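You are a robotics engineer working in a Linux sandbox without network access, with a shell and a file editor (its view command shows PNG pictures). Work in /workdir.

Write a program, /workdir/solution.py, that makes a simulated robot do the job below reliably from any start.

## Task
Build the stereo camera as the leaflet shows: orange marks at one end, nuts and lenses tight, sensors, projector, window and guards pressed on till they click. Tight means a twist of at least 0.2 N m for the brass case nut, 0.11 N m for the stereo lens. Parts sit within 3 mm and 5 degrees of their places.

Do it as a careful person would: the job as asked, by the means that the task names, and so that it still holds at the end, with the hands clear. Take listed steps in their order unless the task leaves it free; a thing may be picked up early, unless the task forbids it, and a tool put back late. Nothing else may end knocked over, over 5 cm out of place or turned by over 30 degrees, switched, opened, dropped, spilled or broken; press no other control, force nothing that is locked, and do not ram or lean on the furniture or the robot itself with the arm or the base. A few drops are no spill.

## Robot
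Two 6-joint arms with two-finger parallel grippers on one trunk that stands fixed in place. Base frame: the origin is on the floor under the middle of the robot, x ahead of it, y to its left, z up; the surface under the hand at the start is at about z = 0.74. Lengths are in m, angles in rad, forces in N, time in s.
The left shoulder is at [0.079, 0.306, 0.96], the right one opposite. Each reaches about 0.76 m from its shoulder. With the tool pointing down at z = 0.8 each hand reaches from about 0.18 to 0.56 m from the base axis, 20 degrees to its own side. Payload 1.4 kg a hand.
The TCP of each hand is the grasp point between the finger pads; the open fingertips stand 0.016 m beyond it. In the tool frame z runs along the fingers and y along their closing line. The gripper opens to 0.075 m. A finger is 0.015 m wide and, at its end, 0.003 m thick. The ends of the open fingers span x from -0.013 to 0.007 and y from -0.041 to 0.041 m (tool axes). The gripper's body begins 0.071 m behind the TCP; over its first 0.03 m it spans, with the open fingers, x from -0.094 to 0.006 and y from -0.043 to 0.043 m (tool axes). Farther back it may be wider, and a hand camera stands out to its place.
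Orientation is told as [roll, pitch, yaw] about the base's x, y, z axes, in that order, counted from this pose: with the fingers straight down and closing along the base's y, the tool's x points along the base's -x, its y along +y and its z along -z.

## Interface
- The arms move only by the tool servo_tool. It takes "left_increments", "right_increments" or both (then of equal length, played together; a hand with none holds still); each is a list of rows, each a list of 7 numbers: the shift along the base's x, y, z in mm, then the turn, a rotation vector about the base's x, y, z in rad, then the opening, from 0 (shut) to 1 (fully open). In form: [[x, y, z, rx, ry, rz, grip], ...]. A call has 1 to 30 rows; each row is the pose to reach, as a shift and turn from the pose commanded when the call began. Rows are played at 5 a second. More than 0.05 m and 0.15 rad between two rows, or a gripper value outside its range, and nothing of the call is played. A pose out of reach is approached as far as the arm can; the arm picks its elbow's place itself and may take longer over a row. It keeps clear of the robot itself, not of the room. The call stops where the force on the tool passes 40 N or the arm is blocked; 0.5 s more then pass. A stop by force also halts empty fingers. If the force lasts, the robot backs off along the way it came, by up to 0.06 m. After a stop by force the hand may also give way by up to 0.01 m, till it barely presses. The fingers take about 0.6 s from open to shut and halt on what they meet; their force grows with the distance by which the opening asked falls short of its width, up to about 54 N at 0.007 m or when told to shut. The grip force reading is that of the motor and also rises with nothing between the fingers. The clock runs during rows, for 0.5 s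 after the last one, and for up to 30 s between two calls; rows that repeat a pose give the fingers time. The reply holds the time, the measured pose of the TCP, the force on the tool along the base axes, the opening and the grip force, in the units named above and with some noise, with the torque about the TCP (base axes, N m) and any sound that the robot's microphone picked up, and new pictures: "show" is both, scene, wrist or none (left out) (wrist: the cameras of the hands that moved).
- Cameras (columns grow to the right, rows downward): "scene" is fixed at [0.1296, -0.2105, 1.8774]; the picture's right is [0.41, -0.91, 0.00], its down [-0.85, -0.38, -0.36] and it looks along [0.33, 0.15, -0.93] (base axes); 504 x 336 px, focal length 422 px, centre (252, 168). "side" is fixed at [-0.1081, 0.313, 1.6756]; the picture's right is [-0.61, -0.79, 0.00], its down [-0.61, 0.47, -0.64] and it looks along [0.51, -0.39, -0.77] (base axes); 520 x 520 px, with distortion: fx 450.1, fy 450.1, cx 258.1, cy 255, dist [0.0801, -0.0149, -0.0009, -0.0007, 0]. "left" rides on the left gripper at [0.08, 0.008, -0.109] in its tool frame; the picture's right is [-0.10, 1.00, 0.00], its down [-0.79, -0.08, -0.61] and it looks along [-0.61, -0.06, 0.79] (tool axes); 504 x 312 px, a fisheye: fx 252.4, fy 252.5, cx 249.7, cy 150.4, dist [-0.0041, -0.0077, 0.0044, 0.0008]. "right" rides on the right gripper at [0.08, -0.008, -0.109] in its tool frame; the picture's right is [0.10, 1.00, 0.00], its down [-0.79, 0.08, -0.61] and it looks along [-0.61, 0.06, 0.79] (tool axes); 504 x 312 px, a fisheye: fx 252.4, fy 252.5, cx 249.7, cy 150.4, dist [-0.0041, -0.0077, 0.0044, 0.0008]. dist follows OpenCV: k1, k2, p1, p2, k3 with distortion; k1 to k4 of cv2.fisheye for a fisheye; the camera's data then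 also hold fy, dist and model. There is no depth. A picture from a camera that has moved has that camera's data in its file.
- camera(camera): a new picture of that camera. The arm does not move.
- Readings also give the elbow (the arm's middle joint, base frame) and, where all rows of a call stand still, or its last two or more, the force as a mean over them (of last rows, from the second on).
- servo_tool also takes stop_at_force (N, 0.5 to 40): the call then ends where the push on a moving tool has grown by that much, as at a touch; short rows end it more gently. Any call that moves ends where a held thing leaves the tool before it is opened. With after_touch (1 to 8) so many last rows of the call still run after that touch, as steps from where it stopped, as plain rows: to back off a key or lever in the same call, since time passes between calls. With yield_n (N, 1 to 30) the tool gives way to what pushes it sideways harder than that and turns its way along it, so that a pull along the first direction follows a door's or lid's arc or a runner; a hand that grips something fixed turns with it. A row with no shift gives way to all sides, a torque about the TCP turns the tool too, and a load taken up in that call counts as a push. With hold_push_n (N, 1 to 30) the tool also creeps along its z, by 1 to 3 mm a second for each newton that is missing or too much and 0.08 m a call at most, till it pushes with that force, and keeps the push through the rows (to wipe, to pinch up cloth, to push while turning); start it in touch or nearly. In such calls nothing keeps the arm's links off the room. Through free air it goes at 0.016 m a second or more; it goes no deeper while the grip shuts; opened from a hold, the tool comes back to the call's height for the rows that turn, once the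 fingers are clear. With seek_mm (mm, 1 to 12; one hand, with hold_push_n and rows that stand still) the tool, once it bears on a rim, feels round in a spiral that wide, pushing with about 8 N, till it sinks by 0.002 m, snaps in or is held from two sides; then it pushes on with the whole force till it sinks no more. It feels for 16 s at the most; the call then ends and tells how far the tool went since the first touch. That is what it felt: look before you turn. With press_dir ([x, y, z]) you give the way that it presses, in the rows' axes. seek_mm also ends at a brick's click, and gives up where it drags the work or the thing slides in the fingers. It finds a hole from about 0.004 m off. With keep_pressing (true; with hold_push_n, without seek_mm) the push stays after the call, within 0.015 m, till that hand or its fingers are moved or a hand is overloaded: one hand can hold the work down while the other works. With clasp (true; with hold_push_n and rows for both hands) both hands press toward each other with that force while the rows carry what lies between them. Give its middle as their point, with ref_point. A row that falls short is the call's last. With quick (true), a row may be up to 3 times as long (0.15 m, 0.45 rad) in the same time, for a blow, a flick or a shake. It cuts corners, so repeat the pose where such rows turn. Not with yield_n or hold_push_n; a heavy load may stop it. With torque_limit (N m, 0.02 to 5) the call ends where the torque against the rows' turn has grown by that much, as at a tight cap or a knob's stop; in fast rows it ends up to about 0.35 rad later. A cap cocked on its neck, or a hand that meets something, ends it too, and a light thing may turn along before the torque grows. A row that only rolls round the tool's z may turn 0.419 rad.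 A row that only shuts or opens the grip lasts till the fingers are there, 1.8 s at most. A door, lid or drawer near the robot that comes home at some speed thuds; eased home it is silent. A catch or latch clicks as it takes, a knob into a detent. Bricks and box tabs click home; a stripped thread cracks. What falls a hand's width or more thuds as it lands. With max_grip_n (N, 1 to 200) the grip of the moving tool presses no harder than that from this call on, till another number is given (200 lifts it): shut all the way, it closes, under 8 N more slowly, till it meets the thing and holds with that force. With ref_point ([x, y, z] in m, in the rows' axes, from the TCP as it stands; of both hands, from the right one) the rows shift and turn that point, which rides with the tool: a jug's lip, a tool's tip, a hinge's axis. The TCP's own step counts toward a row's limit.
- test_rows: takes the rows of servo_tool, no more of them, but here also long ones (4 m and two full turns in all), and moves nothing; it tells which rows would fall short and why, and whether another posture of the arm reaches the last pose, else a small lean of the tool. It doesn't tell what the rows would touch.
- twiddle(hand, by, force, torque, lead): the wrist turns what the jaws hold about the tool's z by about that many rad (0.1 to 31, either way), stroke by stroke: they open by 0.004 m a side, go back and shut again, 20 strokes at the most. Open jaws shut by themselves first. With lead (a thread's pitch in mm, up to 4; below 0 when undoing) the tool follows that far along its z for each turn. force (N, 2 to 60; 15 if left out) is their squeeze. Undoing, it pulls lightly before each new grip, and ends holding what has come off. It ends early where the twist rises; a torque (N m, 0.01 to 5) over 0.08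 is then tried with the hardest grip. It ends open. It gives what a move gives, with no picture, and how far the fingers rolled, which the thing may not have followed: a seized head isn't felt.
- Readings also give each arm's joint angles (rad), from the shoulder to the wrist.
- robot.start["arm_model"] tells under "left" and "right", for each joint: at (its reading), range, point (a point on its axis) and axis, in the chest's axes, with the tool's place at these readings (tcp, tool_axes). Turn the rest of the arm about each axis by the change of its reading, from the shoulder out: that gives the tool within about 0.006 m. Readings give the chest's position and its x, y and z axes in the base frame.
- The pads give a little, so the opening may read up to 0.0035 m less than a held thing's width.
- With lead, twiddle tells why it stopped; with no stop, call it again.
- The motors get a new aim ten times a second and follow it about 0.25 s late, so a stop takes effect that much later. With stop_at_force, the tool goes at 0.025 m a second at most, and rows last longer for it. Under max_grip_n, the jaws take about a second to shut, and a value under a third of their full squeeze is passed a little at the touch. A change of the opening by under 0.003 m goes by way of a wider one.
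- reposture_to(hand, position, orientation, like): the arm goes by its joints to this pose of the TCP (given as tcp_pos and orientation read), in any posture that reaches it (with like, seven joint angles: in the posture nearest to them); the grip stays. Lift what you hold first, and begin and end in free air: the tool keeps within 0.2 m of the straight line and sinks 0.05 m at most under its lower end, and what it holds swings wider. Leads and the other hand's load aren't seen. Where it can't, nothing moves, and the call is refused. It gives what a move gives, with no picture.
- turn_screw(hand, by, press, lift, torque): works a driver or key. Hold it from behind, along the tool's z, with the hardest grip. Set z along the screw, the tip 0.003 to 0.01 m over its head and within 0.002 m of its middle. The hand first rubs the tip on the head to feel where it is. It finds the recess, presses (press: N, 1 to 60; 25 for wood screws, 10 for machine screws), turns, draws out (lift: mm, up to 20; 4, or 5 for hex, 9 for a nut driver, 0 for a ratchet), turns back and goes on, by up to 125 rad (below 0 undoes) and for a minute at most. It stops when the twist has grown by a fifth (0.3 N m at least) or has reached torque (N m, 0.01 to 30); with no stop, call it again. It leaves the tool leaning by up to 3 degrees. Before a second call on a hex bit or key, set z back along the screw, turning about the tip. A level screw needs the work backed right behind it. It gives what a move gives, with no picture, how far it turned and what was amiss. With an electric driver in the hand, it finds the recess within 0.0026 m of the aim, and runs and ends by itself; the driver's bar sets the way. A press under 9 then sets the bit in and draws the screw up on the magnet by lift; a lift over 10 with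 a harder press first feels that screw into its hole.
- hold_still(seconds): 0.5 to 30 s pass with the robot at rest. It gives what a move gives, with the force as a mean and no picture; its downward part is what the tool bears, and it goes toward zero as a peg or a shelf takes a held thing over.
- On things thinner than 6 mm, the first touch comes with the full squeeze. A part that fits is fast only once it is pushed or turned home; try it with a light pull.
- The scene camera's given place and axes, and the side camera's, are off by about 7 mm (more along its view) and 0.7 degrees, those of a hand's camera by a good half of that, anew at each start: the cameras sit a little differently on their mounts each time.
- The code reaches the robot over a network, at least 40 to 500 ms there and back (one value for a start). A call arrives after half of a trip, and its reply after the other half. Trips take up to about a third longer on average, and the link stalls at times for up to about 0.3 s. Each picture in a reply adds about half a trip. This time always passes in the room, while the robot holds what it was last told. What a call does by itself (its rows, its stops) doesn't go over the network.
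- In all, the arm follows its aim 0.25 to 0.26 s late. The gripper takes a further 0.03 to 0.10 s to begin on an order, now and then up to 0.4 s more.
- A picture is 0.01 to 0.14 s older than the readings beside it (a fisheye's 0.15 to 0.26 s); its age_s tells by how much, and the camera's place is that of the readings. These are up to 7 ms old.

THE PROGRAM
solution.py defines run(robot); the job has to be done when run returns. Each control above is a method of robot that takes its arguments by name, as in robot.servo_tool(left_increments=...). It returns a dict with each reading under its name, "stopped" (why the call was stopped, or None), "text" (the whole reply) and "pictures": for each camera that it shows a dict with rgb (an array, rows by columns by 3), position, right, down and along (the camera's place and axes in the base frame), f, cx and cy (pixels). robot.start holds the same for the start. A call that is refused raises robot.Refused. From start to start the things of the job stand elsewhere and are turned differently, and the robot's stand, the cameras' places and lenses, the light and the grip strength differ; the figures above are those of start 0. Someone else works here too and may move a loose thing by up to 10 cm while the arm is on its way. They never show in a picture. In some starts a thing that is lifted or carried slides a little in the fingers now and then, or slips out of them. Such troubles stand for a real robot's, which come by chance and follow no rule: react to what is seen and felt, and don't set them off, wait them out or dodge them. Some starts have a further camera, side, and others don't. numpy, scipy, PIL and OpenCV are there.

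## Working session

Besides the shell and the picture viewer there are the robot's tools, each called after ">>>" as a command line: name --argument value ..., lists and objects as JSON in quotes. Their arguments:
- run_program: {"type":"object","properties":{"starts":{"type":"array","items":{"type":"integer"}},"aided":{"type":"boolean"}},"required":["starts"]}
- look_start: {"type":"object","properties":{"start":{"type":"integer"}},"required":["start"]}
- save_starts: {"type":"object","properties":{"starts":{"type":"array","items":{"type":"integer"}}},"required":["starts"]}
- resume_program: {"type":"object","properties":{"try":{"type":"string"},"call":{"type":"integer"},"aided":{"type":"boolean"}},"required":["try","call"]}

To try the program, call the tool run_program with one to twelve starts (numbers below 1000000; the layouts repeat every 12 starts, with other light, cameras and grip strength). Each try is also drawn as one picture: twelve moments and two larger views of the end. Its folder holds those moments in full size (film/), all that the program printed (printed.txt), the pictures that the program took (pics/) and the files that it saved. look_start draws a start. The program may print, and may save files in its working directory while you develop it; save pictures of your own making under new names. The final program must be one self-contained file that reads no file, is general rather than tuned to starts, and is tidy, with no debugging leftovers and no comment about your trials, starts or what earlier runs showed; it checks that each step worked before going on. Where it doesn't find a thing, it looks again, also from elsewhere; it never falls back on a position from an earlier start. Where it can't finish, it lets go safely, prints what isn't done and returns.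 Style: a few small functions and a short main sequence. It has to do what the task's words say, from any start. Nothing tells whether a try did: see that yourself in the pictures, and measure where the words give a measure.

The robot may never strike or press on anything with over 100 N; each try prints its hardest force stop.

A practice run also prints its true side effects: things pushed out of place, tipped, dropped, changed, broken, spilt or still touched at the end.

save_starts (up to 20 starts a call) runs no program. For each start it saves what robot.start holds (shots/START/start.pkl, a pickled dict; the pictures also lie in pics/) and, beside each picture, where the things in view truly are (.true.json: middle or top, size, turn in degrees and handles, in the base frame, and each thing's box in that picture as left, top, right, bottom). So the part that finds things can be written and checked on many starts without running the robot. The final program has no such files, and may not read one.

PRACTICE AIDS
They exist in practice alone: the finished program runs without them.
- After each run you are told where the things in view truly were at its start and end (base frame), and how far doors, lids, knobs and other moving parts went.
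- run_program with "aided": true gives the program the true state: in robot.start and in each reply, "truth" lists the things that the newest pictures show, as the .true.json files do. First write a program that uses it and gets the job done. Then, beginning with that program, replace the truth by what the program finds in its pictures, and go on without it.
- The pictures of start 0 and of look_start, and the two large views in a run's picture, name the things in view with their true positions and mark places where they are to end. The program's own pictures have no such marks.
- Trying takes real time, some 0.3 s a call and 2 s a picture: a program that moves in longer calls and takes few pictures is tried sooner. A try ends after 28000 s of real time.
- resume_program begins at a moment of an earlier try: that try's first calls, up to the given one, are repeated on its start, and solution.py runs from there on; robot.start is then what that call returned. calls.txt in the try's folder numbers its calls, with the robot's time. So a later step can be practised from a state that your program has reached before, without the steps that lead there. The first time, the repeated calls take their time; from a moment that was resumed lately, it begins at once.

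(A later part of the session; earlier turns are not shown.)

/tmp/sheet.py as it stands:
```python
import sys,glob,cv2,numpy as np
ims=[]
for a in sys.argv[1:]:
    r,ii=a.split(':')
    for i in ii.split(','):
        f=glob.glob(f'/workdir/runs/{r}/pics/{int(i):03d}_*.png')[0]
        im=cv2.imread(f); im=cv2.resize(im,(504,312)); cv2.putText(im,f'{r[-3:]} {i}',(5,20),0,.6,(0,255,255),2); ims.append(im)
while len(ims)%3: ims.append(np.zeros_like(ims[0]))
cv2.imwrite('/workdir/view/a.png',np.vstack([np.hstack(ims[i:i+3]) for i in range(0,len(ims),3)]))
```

```bash
cd /workdir; for d in runs/033_*; do echo "== $d: $(wc -c < $d/printed.txt) bytes"; head -c 600 $d/printed.txt; done; cat dev/core.py | head -40; cat dev/src/b_shapes.py | sed -n '/sensor/p;/projector/p'
```

```text
== runs/033_start1008: 0 bytes
== runs/033_start1009: 0 bytes
== runs/033_start1010: 108 bytes
Stopped, as no spacer is to be seen. Not fitted: spacer, shell, nut, nut, lens, lens, window, guard, guard.
== runs/033_start1011: 0 bytes
== runs/033_start1012: 0 bytes
== runs/033_start1013: 0 bytes
== runs/033_start1014: 0 bytes
== runs/033_start1015: 0 bytes
== runs/033_start1016: 0 bytes
== runs/033_start1017: 0 bytes
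== runs/033_start1018: 0 bytes
== runs/033_start1019: 0 bytes
import glob
for _f in sorted(glob.glob('/workdir/dev/src/[a-y]_*.py')): exec(compile(open(_f).read(),_f,'exec'))
import pickle,sys
sys.path.insert(0,'/workdir/dev')
from mont import mont
np.set_printoptions(precision=2,suppress=True,linewidth=200)
def draw(pic,ms,s=2):
    im=cv2.resize(pic.rgb[...,::-1].copy(),None,fx=s,fy=s,interpolation=cv2.INTER_CUBIC)
    for m in ms:
        if not hasattr(m,'pixels'): continue
        for u,g in zip(m.pixels,m.agrees): cv2.circle(im,tuple(((u+.5)*s*16-8).round().astype(int)),12,(0,255,0) if g else (0,0,255),-1,cv2.LINE_AA,4)
    c,_=cv2.findContours(cv2.resize(pic.hidden,None,fx=s,fy=s),cv2.RETR_LIST,cv2.CHAIN_APPROX_NONE);cv2.drawContours(im,c,-1,(255,128,0),1)
    return im
def Tof(o,h): return pose(Rotation.from_euler('xyz',o[h+'_orientation']).as_matrix()@TOOL_DOWN,o[h+'_tcp_pos'])
def camT(p):
    U,_,V=np.linalg.svd(np.array([p['right'],p['down'],p['along']],float).T);return pose(U@V,p['position'])
def truthT(t): return upright([*t['centre'][:2],t['foot_top_z'][0]],math.radians(t['yaw']))
class LazyPic(dict):
    def __missing__(s,k):
        if k=='rgb': return cv2.imread(s['file'])[...,::-1].copy()
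        raise KeyError(k)
def load(run):
    run=glob.glob(f'/workdir/runs/{run}*')[0]; L=pickle.load(open(run+'/log.pkl','rb'))
    for cam in ('left','right','scene','side'):
        fs=sorted(glob.glob(f'{run}/pics/*_{cam}.png'),key=lambda f:int(f.split('/')[-1].split('_')[0]))
        es=[e[2]['pictures'] for e in L if cam in (e[2].get('pictures') or {})]
        if len(fs)!=len(es): print('count differs',cam,len(fs),len(es))
        for p,f in zip(es[::-1],fs[::-1]): p[cam]=LazyPic(p[cam],file=f)
    return L
def commands(L):
    """per call: hand, rows as poses, reading"""
    C={h:read_pose(L[0][2],h) for h in SIDE};out={}
    for i,(n,k,o,notes) in enumerate(L):
        if n!='servo_tool': continue
        h='left' if 'left_increments' in k else 'right'
        Ts=[stepped(C[h],np.array(r[:6])*[MM,MM,MM,1,1,1]) for r in k[h+'_increments']]
        out[i]=(h,[C[h]]+Ts,read_pose(o,h))
        C[h]=read_pose(o,h) if o['stopped'] or 'out of reach' in o['text'] else Ts[-1]
    return out
    "sensor": Model(
    "projector": Model(
```

```bash
cd /workdir; md5sum solution.py; ls runs/033_start1010/pics/*.png | sed 's#.*/##;s/.png//' | tr '\n' ' ' | cut -c1-2600; echo; ls runs/033_start1010/film | tr '\n' ' '
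```

```text
66d545c96d3730c95a60d325c2955a9d  solution.py
000_left 000_right 000_scene 000_side 004_left 005_left 007_left 009_left 013_right 014_right 016_right 019_left 021_left 022_left 025_right 027_right 028_right 031_left 033_left 035_left 036_left 040_right 041_right 043_right 044_right 047_left 049_left 050_left 052_left 054_right 056_right 057_right 061_right 063_right 064_right 067_right 069_right 071_right 075_right 077_right 081_right 082_right 083_right 085_right 088_right 090_right 093_right 095_right 098_right 099_right 100_right 102_right 106_right 107_right 109_right 113_right 115_right 116_right 119_right 121_right 122_right 123_right 124_right 129_right 131_left 132_left 137_left 139_left 140_left 142_left 149_left 150_left 151_left 152_left 153_left 154_left 155_left 157_left 158_left 159_left 160_left 161_left 162_left 164_left 173_left 174_left 175_left 176_left 177_left 178_left 179_left 180_left 182_left 183_left 184_left 185_left 186_left 190_left 193_right 194_right 198_right 200_right 201_right 204_right 211_right 212_right 214_right 217_right 218_right 220_right 221_right 223_right 224_right 227_left 228_left 232_left 234_left 235_left 237_left 241_left 242_left 244_left 245_left 249_left 250_left 251_left 253_left 254_left 256_right 257_right 259_right 260_right 262_left 263_left 265_left 267_left 268_left 269_left 270_left 272_left 274_left 275_left 277_right 278_right 281_right 282_right 283_right 285_right 286_right 288_right 289_right 290_right 292_left 294_right 296_right 297_right 299_left 300_left 301_left 304_right 306_right 307_right 308_right 310_left 311_left 313_left 314_left 316_right 317_right 318_right 319_right 322_left 323_left 324_left 326_left 327_left 328_left 329_left 331_left 333_left 334_left 336_right 337_right 339_right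 340_right 342_right 344_right 345_right 346_right 347_right 348_right 350_left 353_right 354_right 355_right 357_left 358_left 359_left 361_right 364_right 365_right 366_right 368_left 369_left 370_left 372_right 373_right 374_right 376_left 377_left 379_left 380_left 382_right 383_right 384_right 385_right 387_left 388_left 390_left 392_left 393_left 394_left 395_left 396_left 398_left 399_left 401_right 402_right 405_right 406_right 407_right 409_right 410_right 411_right 412_right 413_right 415_left 418_right 419_right 420_right 422_left 423_left 424_left 426_right 428_right 429_right 430_right 433_left 434_left 435_left 436_left 438_right 439_right 440_right 441_right 443_left 445_left 446_left 448_left 449_left 450_left 451_left 452_left 454_left 455_left 457_right 458_right 461_right 462_right 463_right 465_right 466_right 467_right 468

00_0s.png 01_63s.png 02_123s.png 03_203s.png 04_325s.png 05_510s.png 06_832s.png 07_1037s.png 08_1299s.png 09_1603s.png 10_1984s.png 11_2344s.png 
```

View /workdir/runs/033_start1010/film.png

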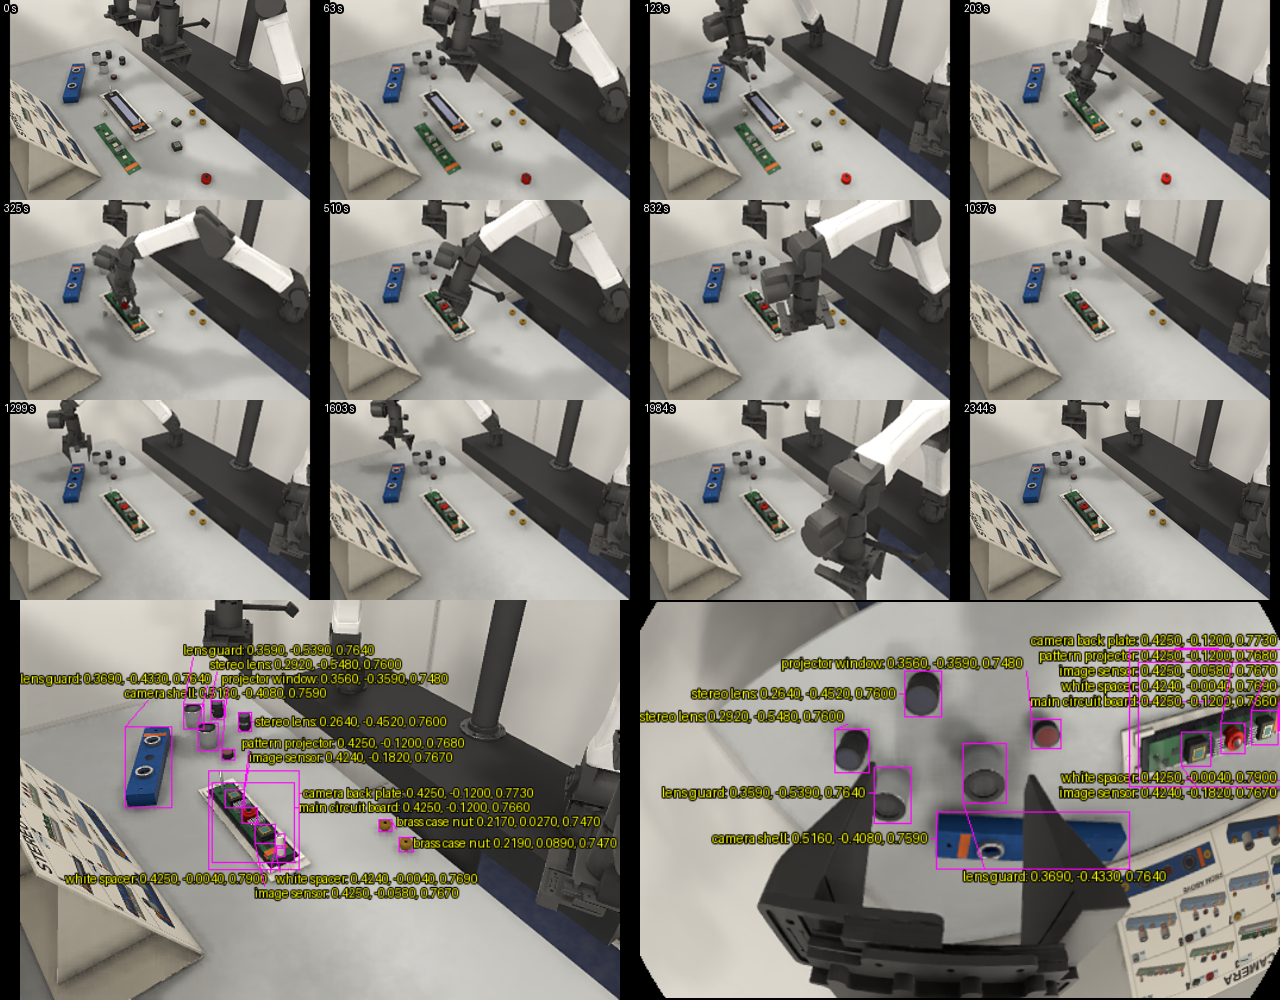

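```bash
cd /workdir; python /tmp/sheet.py 033_start1010:204,212,214,217,218,220,221,223,224,237,242,245,249,251,254
```

```text
(no output)
```

View /workdir/view/a.png

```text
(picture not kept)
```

```bash
cd /workdir; cat dev/src/g_cell.py
```

```text
# ---------------------------------------------------------------- the two arms at the table

COUNTS = {"plate": 1, "board": 1, "sensor": 2, "projector": 1, "spacer": 2, "shell": 1, "nut": 2, "lens": 2, "window": 1, "guard": 2}
# Stances of the left hand from which its camera sees its half of the table; the right hand's are mirrored.
VIEWS = np.array([
    [0.50, 0.20, 0.95, -0.4, 0.2], [0.45, 0.14, 0.92, 1.2, -0.15], [0.40, 0.30, 0.95, 0.0, 0.0], [0.40, 0.40, 0.95, -1.2, -0.15],
    [0.25, 0.30, 0.95, 0.0, -0.15], [0.40, 0.30, 0.95, 0.8, 0.0], [0.50, 0.30, 0.95, 0.8, 0.2], [0.50, 0.40, 0.98, 0.8, 0.3],
    [0.45, 0.07, 0.92, 1.2, -0.3], [0.50, 0.14, 0.95, -1.2, 0.3], [0.50, 0.30, 0.95, -0.8, 0.2], [0.45, 0.40, 0.92, -1.2, -0.15]])
# The same for the plate, counted from it.
PLATE_VIEWS = np.array([[-0.06, 0.06, 0.19, -0.2, 0.1], [-0.12, 0.1, 0.15, -0.6, 0.3], [-0.03, 0.03, 0.12, -0.2, 0.4]])
PARKED = np.array([0.26, 0.42, 0.92, 0.5, 0.1])
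LEAFLET_GAP, LEAFLET_LEAN = 0.115, 0.4  # the leaflet leans back from at least this far behind the plate
TABLE_EDGE = 0.26  # the table reaches a little farther than this from the plate toward the robot
BENCH = np.array([[-0.225, -0.48], [LEAFLET_GAP, 0.52]])  # the room for parts, from the plate


def mirrored(arm, stance):
    return pose_of(stance * np.array([1, SIDE[arm.hand], 1, SIDE[arm.hand], 1]))


def gently(rows):
    """The share of a way that is done after each row, where it is to be started and stopped gently."""
    count = np.arange(1, math.ceil(rows) + 3)
    pace = np.minimum(1, 0.35 * np.minimum(count, count[::-1]))
    return np.cumsum(pace) / pace.sum()


def paced(arm, stances, speed):
    """Tool poses along a line of stances, a row apart."""
    stances = np.vstack([np.linspace(a, b, 12) for a, b in zip(stances, stances[1:])])
    steps, bends = np.diff(stances, axis=0), np.diff(arm.joints_for(pose_of(stances))[:, 2])
    shifts, turns = np.linalg.norm(steps[:, :3], axis=1), np.linalg.norm(steps[:, 3:], axis=1)
    rows = np.max([5 * shifts, 1.8 * turns, 1.5 * np.abs(bends)], 0) / speed
    marks = np.r_[0, np.cumsum(rows + 1e-6)]
    return pose_of(np.stack([np.interp(gently(marks[-1]) * marks[-1], marks, column) for column in stances.T], -1))


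def raised(arm, stance, level, bend=0.42):
    """The stance at this height or its own, tilted or drawn in toward the shoulder as far as that takes."""
    stance = np.r_[stance[:2], max(stance[2], level), stance[3:]]
    inward = np.r_[shoulder(arm.hand)[:2] - stance[:2], 0, 0, 0]
    tries = stance + np.vstack([np.outer(np.arange(0, 0.5, 0.05), np.eye(5)[4]), np.outer(np.arange(0, 0.3, 0.01), inward)])
    return tries[np.argmax(ease(arm, pose_of(tries), bend) > 0)]


class Cell:
    """The arms, the things on the table and what is believed about them."""

    def __init__(self, robot):
        self.belief, self.things, self.picture = Belief(), [], None
        self.arms = [Arm(robot, self.belief, hand) for hand in SIDE]
        self.busy, self.fallen = self.arms[0], set()  # the arm that moved last, and the kinds of which one may have fallen over

    def the(self, kind):
        return next((thing for thing in self.things if thing.kind == kind), None)

    def loose(self, kind):
        return [thing for thing in self.things if thing.kind == kind and thing.parent is None]

    def small_parts(self):
        """The small things that rest on the table."""
        return [thing for thing in self.things
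                if thing.parent is None and thing.kind not in LONG_KINDS and thing.middle[2] < TABLE_Z + thing.model.radius]

    def others(self, *left_out):
        return [thing for thing in self.things if thing not in left_out]

    def forget(self, thing):
        if thing in self.things:
            self.things.remove(thing)
            self.belief.remove(thing)

    def add(self, kind, place, shift, turn):
        thing = Thing(self.belief, kind, None, place, on_table(shift, turn, place))
        self.things = sorted(self.things + [thing], key=lambda t: -t.model.radius)
        return thing

    def admit(self, sighting, match):
        thing = self.add(sighting.kind, slid(sighting.pose, match.picture.camera.pose @ match.T), 50, 300)
        believe(match, thing)
        return thing

    def look(self, arm, reach=0.25):
        """Updates the belief from the hand camera. Returns for each thing in view how well it shows."""
        self.picture, found = arm.picture(), {}
        self.picture.hide_fingers(arm.width)
        near = [thing for thing in self.things if np.linalg.norm(thing.position - arm.camera.position) < reach + thing.model.radius]
        for _ in range(2):
            for thing in near:
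                if not found.get(thing):
                    found[thing] = recognise(self.picture, thing, self.things)
            standing = [found[thing] for thing in near if thing is not arm.held and found[thing] is not None]
            if any(standing) or not standing:
                break
            arm.doubt()
        return found

    def scan_long(self, arm):
        """Looks, and also takes in long things that lie in new places."""
        found = self.look(arm, 0.56)
        for kind in LONG_KINDS:
            known = self.the(kind)
            if known is None or known.parent is None and found.get(known) == 0:
                view = TableView(self.picture)
                sighting = view.long_sighting(kind)
                match = view.confirm(sighting)
                if match and known and kind == "plate":
                    believe(match, known)
                    found = self.look(arm, 0.56)
                elif match:
                    self.forget(known)
                    found[self.admit(sighting, match)] = match.score
        return found

    def scan(self, arm):
        """The same for all things; small ones that have gone are forgotten."""
        found, view, taken = self.scan_long(arm), TableView(self.picture), []
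        loose = [thing for thing in self.things if thing.parent is None and thing.kind not in LONG_KINDS and not thing.quarters]
        for thing in self.others(*loose):
            if thing.parent is not None or thing.kind == "plate" or thing.quarters or found.get(thing):
                view.leave_out(thing.model, thing.pose)
        gone = {thing for thing in loose if found.get(thing) == 0 and view.share_shown(thing.model, thing.pose) == 1}
        for sighting in sorted(view.small_sightings(), key=lambda s: -s.quality):
            place = MODELS[sighting.kind].middle_at(sighting.pose)
            match = all(np.linalg.norm(place - other) > 0.022 for other in taken) and view.confirm(sighting)
            if match:
                taken.append(place)
                there = {thing for thing in loose if np.linalg.norm(thing.middle - place) < 0.022}
                same = {thing for thing in there if thing.kind == sighting.kind and found.get(thing) != 0}
                gone |= there - same
                if not same:
                    found[self.admit(sighting, match)] = match.score
        for thing in gone:
            self.forget(thing)
        return found

    def survey(self, enough, scan):
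        """Goes over the table with both hand cameras, a few views at a time, until enough is found."""
        for first, arm in itertools.product(range(0, len(VIEWS), 4), self.arms):
            for view in VIEWS[first:first + 4]:
                if enough():
                    return
                self.view_from(arm, mirrored(arm, view), scan)

    def view_from(self, arm, goal, scan):
        arm.opening = FULL_OPENING
        self.visit(arm, pose_of(raised(arm, stance_of(arm.hand, goal), 0, 0.7)))
        if not arm.calibrated:
            arm.calibrate_camera()
        return scan(arm)

    def vantages(self, arm, spot):
        """Three poses from which a hand sees a spot on the table, as near and as far apart as there is room for, and their cost."""
        turns, heights, tilts = np.array(list(itertools.product(np.arange(-1.4, 1.5, 0.2), (0.075, 0.1, 0.125), (0.2, 0.5)))).T
        above, points = np.r_[spot[:2], TABLE_Z] + np.outer(heights, UP), hand_points(FULL_OPENING)
        poses = tool_pose(above, bearing(arm.hand, spot) + turns, tilts) @ upright([0.04, 0, 0])
        x, _, z = carried(points, poses).T
        free = (ease(arm, poses, 0.6) > 0.5) & (clearance(points, poses, self.things) > 0.018) & (x < self.far_limit(z)).all(0)
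        costs = np.abs(turns - np.c_[[-1.4, 1.4, 0]]) + 8 * heights + 0.3 * tilts + 100 * ~free
        return costs.min(1).sum() + 0.1 * (arm is not self.busy), arm, poses[costs.argmin(1)]

    def inspect(self, spot):
        """Looks at a spot on the table from three sides, and takes in the small thing there, however it rests."""
        cost, arm, poses = min((self.vantages(arm, spot) for arm in self.arms), key=lambda choice: choice[0])
        if cost > 100:
            return
        there, views = [thing for thing in self.small_parts() if math.dist(thing.middle[:2], spot[:2]) < 0.018], []
        for goal in poses:
            self.view_from(arm, goal, self.scan_long)
            views.append(TableView(self.picture))
            for thing in self.others(*there):
                views[-1].leave_out(thing.model, thing.pose)
        for thing in there:
            self.forget(thing)
        quality, kind, place = identify(views, spot)
        if quality > 0.85 * LEAST_QUALITY[kind]:
            self.add(kind, place, 4, 120).inspected = True
            self.look(arm)

    def find(self, kind):
        """Makes sure of a loose part of this kind. If one may have fallen over, each spot that could be it is inspected."""
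        fallen, spots, done = kind in self.fallen - set(LONG_KINDS), [], []

        def search(arm):
            self.scan(arm)
            if fallen:
                view = TableView(self.picture)
                for thing in self.others(*self.small_parts()):
                    view.leave_out(thing.model, thing.pose)
                spots[:] = [MODELS[kind].middle_at(s.pose) for s in sorted(view.small_sightings([kind]), key=lambda s: -s.quality)
                            if s.kind == kind and s.quality > 0.3]

        def found():
            for thing in self.small_parts():
                if fallen and thing.kind == kind and not thing.inspected:
                    self.inspect(thing.middle)
            for spot in spots:
                on_bench = self.the("plate").position[0] - TABLE_EDGE < spot[0] < self.far_limit(0.8)
                if on_bench and not self.loose(kind) and all(math.dist(spot, other) > 0.02 for other in done):
                    done.append(spot)
                    self.inspect(spot)
            return self.loose(kind)

        self.survey(found, search)
        if not found():
            raise Trouble(f"no {kind} is to be seen")

    def locate(self, arm):
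        """Learns on the plate where the hand truly is, from scratch if the pictures don't bear out what is believed."""
        plate = self.the("plate")
        for _ in range(3):
            goals = (shifted(mirrored(arm, view), plate.position) for view in PLATE_VIEWS)
            shown = (self.view_from(arm, goal, self.scan_long).get(plate) for goal in goals)
            if all(itertools.islice(shown, 1, None)):
                return
            arm.unlearn()
        raise Trouble(f"the {arm.hand} hand's camera doesn't make out the base plate")

    def get_bearings(self):
        """Finds the plate, the two hands and then the parts."""
        for arm in sorted(self.arms, key=lambda arm: -SIDE[arm.hand] * arm.pose[1, 3]):
            arm.calibrate_camera()
            self.park(arm)
        self.survey(lambda: self.the("plate"), self.scan_long)
        if not self.the("plate"):
            raise Trouble("the base plate isn't to be seen")
        for arm in self.arms:
            self.locate(arm)
        self.survey(lambda: all(len(self.loose(kind)) >= count for kind, count in COUNTS.items()), self.scan)

    def far_limit(self, heights):
        """How far ahead of the robot something may be at these heights without nearing the leaflet."""
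        plate = self.the("plate")
        return (plate.position[0] if plate else 1) + LEAFLET_GAP + LEAFLET_LEAN * (heights - TABLE_Z)

    def free_places(self, thing, yaws, quarters=0, step=0.02):
        """Poses to set a thing down in, on the bench round the plate and clear of the other things."""
        low, high = self.the("plate").position[:2] + BENCH
        turned = [thing.model.resting(quarters, yaw) for yaw in np.radians(yaws)]
        lines = map(np.arange, low, high, [step] * 2)
        places = np.array([shifted(T, [x, y, TABLE_Z]) for x, y, T in itertools.product(*lines, turned)])
        corners = carried(np.c_[CORNERS * thing.model.extent, np.zeros(4)], places)[..., :2]
        places = places[((corners > low) & (corners < high)).all((1, 2))]
        places = places[clearance(thing.model.footprint, places, self.others(thing)) > 0.015]
        if not len(places):
            raise Trouble(f"there is no free place for the {thing.kind}")
        return places

    def route(self, arm, goal):
        """Stances that lead to a pose by the lowest way that is clear, going across only between the trunk and the leaflet."""
        start, end = stance_of(arm.hand, arm.pose), stance_of(arm.hand, goal)
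        load = apply(arm.held.local, arm.held.model.outline) if arm.held else FINGER[4:5]
        points, obstacles, routes = np.vstack([hand_points(arm.opening), load]), self.others(arm.held), []
        both = pose_of(np.array([start, end]))
        hanging = carried(load, both) - both[:, None, :3, 3]
        drop, sweep = -hanging[..., 2].min(), np.linalg.norm(hanging[..., :2], axis=2).max()
        needed = min(0.025 if sweep > 0.1 else 0.015, 0.8 * clearance(points, both, obstacles).min())
        for level, least_tilt, near_limit in itertools.product(np.arange(TABLE_Z + HOVER + drop, 1.0, 0.015), (-1, 0.2), (0, 0.33)):
            over = [raised(arm, stance, level) for stance in (start, end)]
            front = [np.r_[np.clip(x, near_limit, self.far_limit(z - drop) - sweep), y, z, yaw, max(tilt, least_tilt)]
                     for x, y, z, yaw, tilt in over]
            stances = [start, over[0], *(raised(arm, stance, 0) for stance in np.linspace(*front, 7)), over[1], end]
            poses = paced(arm, stances, 0.04)
            margin = min(clearance(points, poses, obstacles).min() - needed, (ease(arm, poses, 0.5).min() + 0.3) / 20)
            if margin >= 0:
                return stances
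            routes.append((margin, stances))
        return max(routes, key=lambda route: route[0])[1]

    def travel(self, arm, goal, **options):
        self.busy = arm
        for _ in range(3):
            if arm.adrift:
                arm.recover()
            arm.follow([*paced(arm, self.route(arm, goal), 0.12 if arm.held else 0.18)[:-1], goal], **options)
            if not arm.adrift and np.linalg.norm(arm.pose[:3, 3] - goal[:3, 3]) < 0.03:
                return
            arm.adrift = True
        raise Trouble(f"the {arm.hand} arm doesn't get where it should")

    def park(self, arm):
        if np.linalg.norm(arm.pose[:3, 3] - mirrored(arm, PARKED)[:3, 3]) > 0.04:
            self.travel(arm, mirrored(arm, PARKED), rest=1)

    def visit(self, arm, goal):
        """Brings the hand to rest at a pose for a picture, with the other arm out of its way."""
        for other in self.arms:
            if other is not arm:
                self.park(other)
        self.travel(arm, goal, rest=3, look=True)
```

```bash
cd /workdir; cat dev/src/c_vision.py; sed -n '/^def believe/,$p;/^def recognise/,/^def /p' dev/src/d_belief.py
```

```text
# ---------------------------------------------------------------- pictures

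# Edge points of a model, their pixels and normals, the colour step across them, and whether that may be reversed.
Edges = collections.namedtuple("Edges", "points pixels normals contrast either_way")


class Picture:
    """One picture of a hand camera with its fisheye lens, and a mask of where the hand's own fingers are in the way."""

    def __init__(self, data, camera):
        self.rgb, self.camera, self.up, self.lens = data["rgb"], camera, camera.pose[2, :3], data["dist"]
        self.focal, self.centre = np.array([data["f"], data["fy"]]), np.array([data["cx"], data["cy"]])
        self.light = cv2.GaussianBlur((self.rgb / np.float32(160)) ** 2, (0, 0), 0.6)
        self.hidden = np.zeros(self.rgb.shape[:2], np.uint8)

    def _distortion(self, angle):
        k, square = self.lens, angle ** 2
        return 1 + square * (k[0] + square * (k[1] + square * (k[2] + square * k[3])))

    def project(self, points):
        """Pixels of points that are given in the camera's frame."""
        radius = np.hypot(points[..., :1], points[..., 1:2]) + 1e-12
        angle = np.arctan2(radius, points[..., 2:])
        return points[..., :2] / radius * angle * self._distortion(angle) * self.focal + self.centre

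    def rays(self, pixels):
        flat = (np.asarray(pixels, float) - self.centre) / self.focal
        angle = radius = np.linalg.norm(flat, axis=-1, keepdims=True) + 1e-12
        for _ in range(5):
            angle = radius / self._distortion(angle)
        return np.concatenate([flat / radius * np.sin(angle), np.cos(angle)], -1)

    def hide_fingers(self, opening):
        tool = inverse(self.camera.local)
        for outline in on_both_fingers(np.vstack([FINGER, FINGER_ROOT]), opening):
            ring = np.linspace(outline, np.roll(outline, 1, 0), 6).reshape(-1, 3)
            cv2.fillConvexPoly(self.hidden, cv2.convexHull(self.project(apply(tool, ring)).round().astype(np.int32)), 1)
        self.hidden[235:, 130:370] = 1
        self.hidden = cv2.dilate(self.hidden, np.ones((5, 5)))

    def shows(self, pixels):
        rows, columns = self.hidden.shape
        x, y = pixels.round().astype(int).T
        inside = (x > 3) & (x < columns - 4) & (y > 3) & (y < rows - 4)
        return inside & (self.hidden[y * inside, x * inside] == 0)

    def normals(self, T, points, directions):
        pixels = self.project(apply(T, points))
        along = self.project(apply(T, points + directions * 1e-4)) - pixels
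        return pixels, along[:, ::-1] * [-1, 1] / (np.linalg.norm(along, axis=1, keepdims=True) + 1e-12)

    def sensitivity(self, T, points):
        """The points' pixels, and how these move with a small motion of the thing at T."""
        pixels = self.project(apply(T, points))
        return pixels, np.stack([self.project(apply(T @ twist(e * 1e-5), points)) - pixels for e in np.eye(6)], -1) / 1e-5

    def find_edges(self, edges, reach):
        """Along each normal, the offset and strength of the nearest step of the expected colour."""
        steps = np.arange(-reach - 1, reach + 1.01, 0.5)
        places = (edges.pixels[:, None] + steps[:, None] * edges.normals[:, None]).astype(np.float32)
        profile = cv2.remap(self.light, places, None, cv2.INTER_CUBIC, borderMode=cv2.BORDER_REPLICATE)
        profile = 80 * (profile * edges.contrast[:, None] / np.sqrt(np.abs(profile.mean((1, 2), keepdims=True)) + 0.02)).sum(2)
        slope, steps = profile[:, 2:] - profile[:, :-2], steps[2:-2]
        slope[edges.either_way] = np.abs(slope[edges.either_way])
        before, here, after = slope[:, :-2], slope[:, 1:-1], slope[:, 2:]
        merit = np.where((here >= before) & (here > after) & (here > 4), np.sqrt(np.abs(here)) * np.exp(-(steps / reach) ** 2), 0)
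        best = np.arange(len(merit)), merit.argmax(1)
        fraction = (before - after)[best] / np.minimum((before - 2 * here + after)[best], -1e-6)
        return steps[best[1]] + np.clip(fraction / 4, -0.5, 0.5), here[best] * (merit[best] > 0)

    def search(self, edges, reach, turns):
        """The edges' pixels after the shift and turn that lay them best on the picture."""
        _, pixels, normals, contrast, either_way = edges
        smooth = cv2.GaussianBlur(self.rgb.astype(np.float32), (0, 0), 1.2)
        gradient = np.stack([cv2.Sobel(smooth, -1, 1, 0, scale=1 / 8), cv2.Sobel(smooth, -1, 0, 1, scale=1 / 8)], 2)
        gradient[self.hidden > 0] = 0
        some = np.linspace(0, len(pixels) - 1, min(len(pixels), 200)).astype(int)
        grid = np.arange(-reach, reach + 0.1, 2)
        shifts, middle = np.stack(np.meshgrid(grid, grid), -1).reshape(-1, 1, 2), pixels.mean(0)
        best_score, best = -1, pixels
        for turn in turns:
            R = rotation(UP * turn)[:2, :2]
            turned, across = (pixels - middle) @ R.T + middle, normals[some] @ R.T
            x, y = np.moveaxis((turned[some] + shifts).round().astype(int).clip(0, np.array(smooth.shape[1::-1]) - 1), -1, 0)
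            gx, gy = np.einsum("snkc,nc->ksn", gradient[y, x], contrast[some].astype(np.float32))
            edge = gx * across[:, 0] + gy * across[:, 1]
            edge = np.maximum(np.where(either_way[some], np.abs(edge), edge) - np.abs(gx * across[:, 1] - gy * across[:, 0]), 0)
            scores = (edge / (edge + 6)).mean(1)
            if scores.max() > best_score:
                best_score, best = scores.max(), turned + shifts[scores.argmax()]
        return best


def visible_edges(picture, model, T, others):
    """The model's edges that show with some contrast when it is at T in the camera's frame."""
    eye, up = inverse(T)[:3, 3], picture.up @ T[:3, :3]
    points, directions, owners = model.edges(eye)
    pixels, normals = picture.normals(T, points, directions)
    points, directions, pixels, normals, owners = (a[picture.shows(pixels)] for a in (points, directions, pixels, normals, owners))
    rays = picture.rays(pixels + np.array([-0.15, 0.15, -1.6, 1.6])[:, None, None] * normals).reshape(-1, 3) @ T[:3, :3]
    depth, shape, colour = model.cast(eye, rays, up)
    for other, relative in others:
        other_depth, _, other_colour = other.cast(apply(relative, eye), rays @ relative[:3, :3].T, relative[:3, :3] @ up)
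        nearer = other_depth < depth
        depth[nearer], shape[nearer], colour[nearer] = other_depth[nearer], -1, other_colour[nearer]
    depth, shape, colour = (a.reshape(4, len(points), *a.shape[1:]) for a in (depth, shape, colour))
    step = colour[1] - colour[0]
    size = np.linalg.norm(step, axis=1)
    keep = ((size > 30) & (shape[:2] == owners).any(0)
            & (depth[:2].min(0) > np.linalg.norm(points - eye, axis=1) - 2 * MM - 4 * MM * directions[:, 2])
            & (np.linalg.norm(colour[2:] - colour[:2], axis=2).max(0) < 0.45 * size))
    hue = step[keep] - 0.5 * step[keep].mean(1, keepdims=True)
    return Edges(points[keep], pixels[keep], normals[keep], hue / np.linalg.norm(hue, axis=1, keepdims=True), size[keep] < 100)


def finger_edges(picture, opening, T):
    """The same for the two dark fingers of the hand that carries the camera."""
    counts = [10, 10, 8, 8, 3, 4, 6, 8, 10]
    outline = np.vstack([np.linspace(a, b, n + 2)[1:-1] for a, b, n in zip(FINGER, FINGER[1:], counts)])
    directions = on_both_fingers(np.repeat(np.diff(FINGER, axis=0), counts, 0), 0) * [[[1]], [[-1]]]
    points = on_both_fingers(outline, opening).reshape(-1, 3)
    pixels, normals = picture.normals(T, points, directions.reshape(-1, 3))
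    return Edges(points, pixels, normals, np.full(points.shape, 3 ** -0.5), np.zeros(len(points), bool))


class Match:
    """Lays a thing's edges on a picture, starting from an expected pose in the camera with this covariance."""

    def __init__(self, picture, edges_at, expected, covariance):
        self.picture, self.edges_at, self.expected, self.prior = picture, edges_at, expected, np.linalg.inv(covariance)
        self.T, self.count, self.score = expected, 0, 0.0
        edges = edges_at(expected)
        self.in_view = len(edges.points)
        if self.in_view < 12:
            return
        motion = picture.sensitivity(expected, edges.points)[1]
        self.doubt, twisting = (np.sqrt(np.einsum("nki,ij,nkj->n", part, covariance, part).mean())
                                for part in (motion, motion - motion.mean(0)))
        if self.doubt > 2.5:
            self._seek(edges, self.doubt, twisting)
        for reach in (4, 3, 2, 1.5, 1.5)[0 if self.doubt > 2.5 else 1:]:
            self._snap(reach)
        if self.doubt > 2.5 and self.score < 0.85 and self.in_view > 150:
            first = vars(self).copy()
            if self.doubt > 4 and self.count > 100:
                self._seek(edges_at(self.T), max(self.doubt, 10), twisting)
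            for reach in (8, 6, 4, 3, 2, 1.5, 1.5):
                self._snap(reach)
            if self.count < 1.15 * first["count"] or self.score < first["score"] + 0.08:
                vars(self).update(first)

    def _solve(self, motion, misses, weights):
        self.information, pull = (motion.T * weights) @ motion, (motion.T * weights) @ misses
        step = np.linalg.solve(self.information + self.prior, pull - self.prior @ untwist(inverse(self.expected) @ self.T))
        self.T, self.pull = self.T @ twist(step), pull - self.information @ step

    def _seek(self, edges, doubt, twisting):
        size = edges.pixels.std(0)
        turn = min(0.1, 1.5 * twisting / np.linalg.norm(size))
        turns = np.linspace(-turn, turn, 1 + 2 * min(3, int(turn * size.max() / 1.5))) * (turn * size.max() > 1.5)
        targets = self.picture.search(edges, min(2 * round(doubt + 1), 40), turns)
        for _ in range(2):
            pixels, motion = self.picture.sensitivity(self.T, edges.points)
            self._solve(motion.reshape(-1, 6), (targets - pixels).ravel(), 2 / len(pixels))

    def _snap(self, reach):
        edges = self.edges_at(self.T)
        points, pixels, normals = edges[:3]
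        if len(points) < 12:
            self.count, self.score = 0, 0.0
            return
        offsets, strength = self.picture.find_edges(edges, reach)
        targets = pixels + offsets[:, None] * normals
        for _ in range(3):
            pixels, motion = self.picture.sensitivity(self.T, points)
            misses = ((targets - pixels) * normals).sum(1)
            weights = 4 * strength / (strength + 10) / (1 + (misses / (0.3 * reach)) ** 2) ** (1 if reach > 2 else 2)
            self._solve((motion * normals[:, :, None]).sum(1), misses, weights)
        agrees = (strength > 0) & (np.abs(misses) < 0.8)
        self.points, self.count, self.score = points[agrees], agrees.sum(), agrees.mean()
def believe(match, thing, bias=None):
    """Takes a match in. Where it is too far off for the belief, the thing is taken to have moved within its slack."""
    belief, camera = thing.belief, match.picture.camera
    rows, miss = belief.relative_rows(thing, camera), untwist(inverse(thing.pose) @ camera.pose @ match.T)

    def weighed(factor):
        error = (picture_bias(match, factor) if bias is None else bias) + np.eye(6) * (0.05 * np.linalg.norm(miss[:3])) ** 2
        damping = np.linalg.inv(np.eye(6) + match.information @ error)
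        return damping @ match.information, damping @ (match.pull + match.information @ miss)

    in_hand = thing.parent is camera.parent and thing.kind not in LONG_KINDS  # its picture, and so its error, is always the same
    information, evidence = weighed(3 if in_hand else 1)
    expected = rows @ belief.covariance @ rows.T + 1e-12 * np.eye(6)
    unmoved, moved = (evidence @ np.linalg.solve(np.linalg.inv(doubt) + information, evidence)
                      for doubt in (expected, expected + thing.slack))
    thing.looks += 1
    if moved - unmoved > 20:
        thing.loosen(thing.slack)
        thing.looks = 1
    belief.learn(rows, *weighed(3 * thing.looks if in_hand else 1))


def recognise(picture, thing, things):
def recognise(picture, thing, things):
    """Looks for a thing where it is believed to be, and learns from it. Returns how well it shows, or None if it is out of view."""
    """Looks for a thing where it is believed to be, and learns from it. Returns how well it shows, or None if it is out of view."""
    belief, world = thing.belief, thing.pose
    belief, world = thing.belief, thing.pose
    T, rows = inverse(picture.camera.pose) @ world, belief.relative_rows(thing, picture.camera)
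    T, rows = inverse(picture.camera.pose) @ world, belief.relative_rows(thing, picture.camera)
    others = [(other.model, inverse(other.pose) @ world) for other in things
    others = [(other.model, inverse(other.pose) @ world) for other in things
              if other is not thing and overlap(picture.camera, thing, other)]
              if other is not thing and overlap(picture.camera, thing, other)]


    def matched(slack):
    def matched(slack):
        covariance = 3 * rows @ belief.covariance @ rows.T + spread(0.3, 2) + slack
        covariance = 3 * rows @ belief.covariance @ rows.T + spread(0.3, 2) + slack
        return Match(picture, lambda at: visible_edges(picture, thing.model, at, others), T, covariance)
        return Match(picture, lambda at: visible_edges(picture, thing.model, at, others), T, covariance)


    match = matched(thing.slack)
    match = matched(thing.slack)
    if match.in_view < 20:
    if match.in_view < 20:
        return None
        return None
    if thing.parent is picture.camera.parent:
    if thing.parent is picture.camera.parent:
        unmoved = matched(0)
        unmoved = matched(0)
        match = match if match.score > max(0.7, unmoved.score + 0.1) and match.count > 1.15 * unmoved.count else unmoved
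        match = match if match.score > max(0.7, unmoved.score + 0.1) and match.count > 1.15 * unmoved.count else unmoved
    if match.score < (0.72 if thing.fast and match.doubt > 4 else 0.55) or match.count < 18:
    if match.score < (0.72 if thing.fast and match.doubt > 4 else 0.55) or match.count < 18:
        return 0
        return 0
    believe(match, thing)
    believe(match, thing)
    return match.score
    return match.score
```

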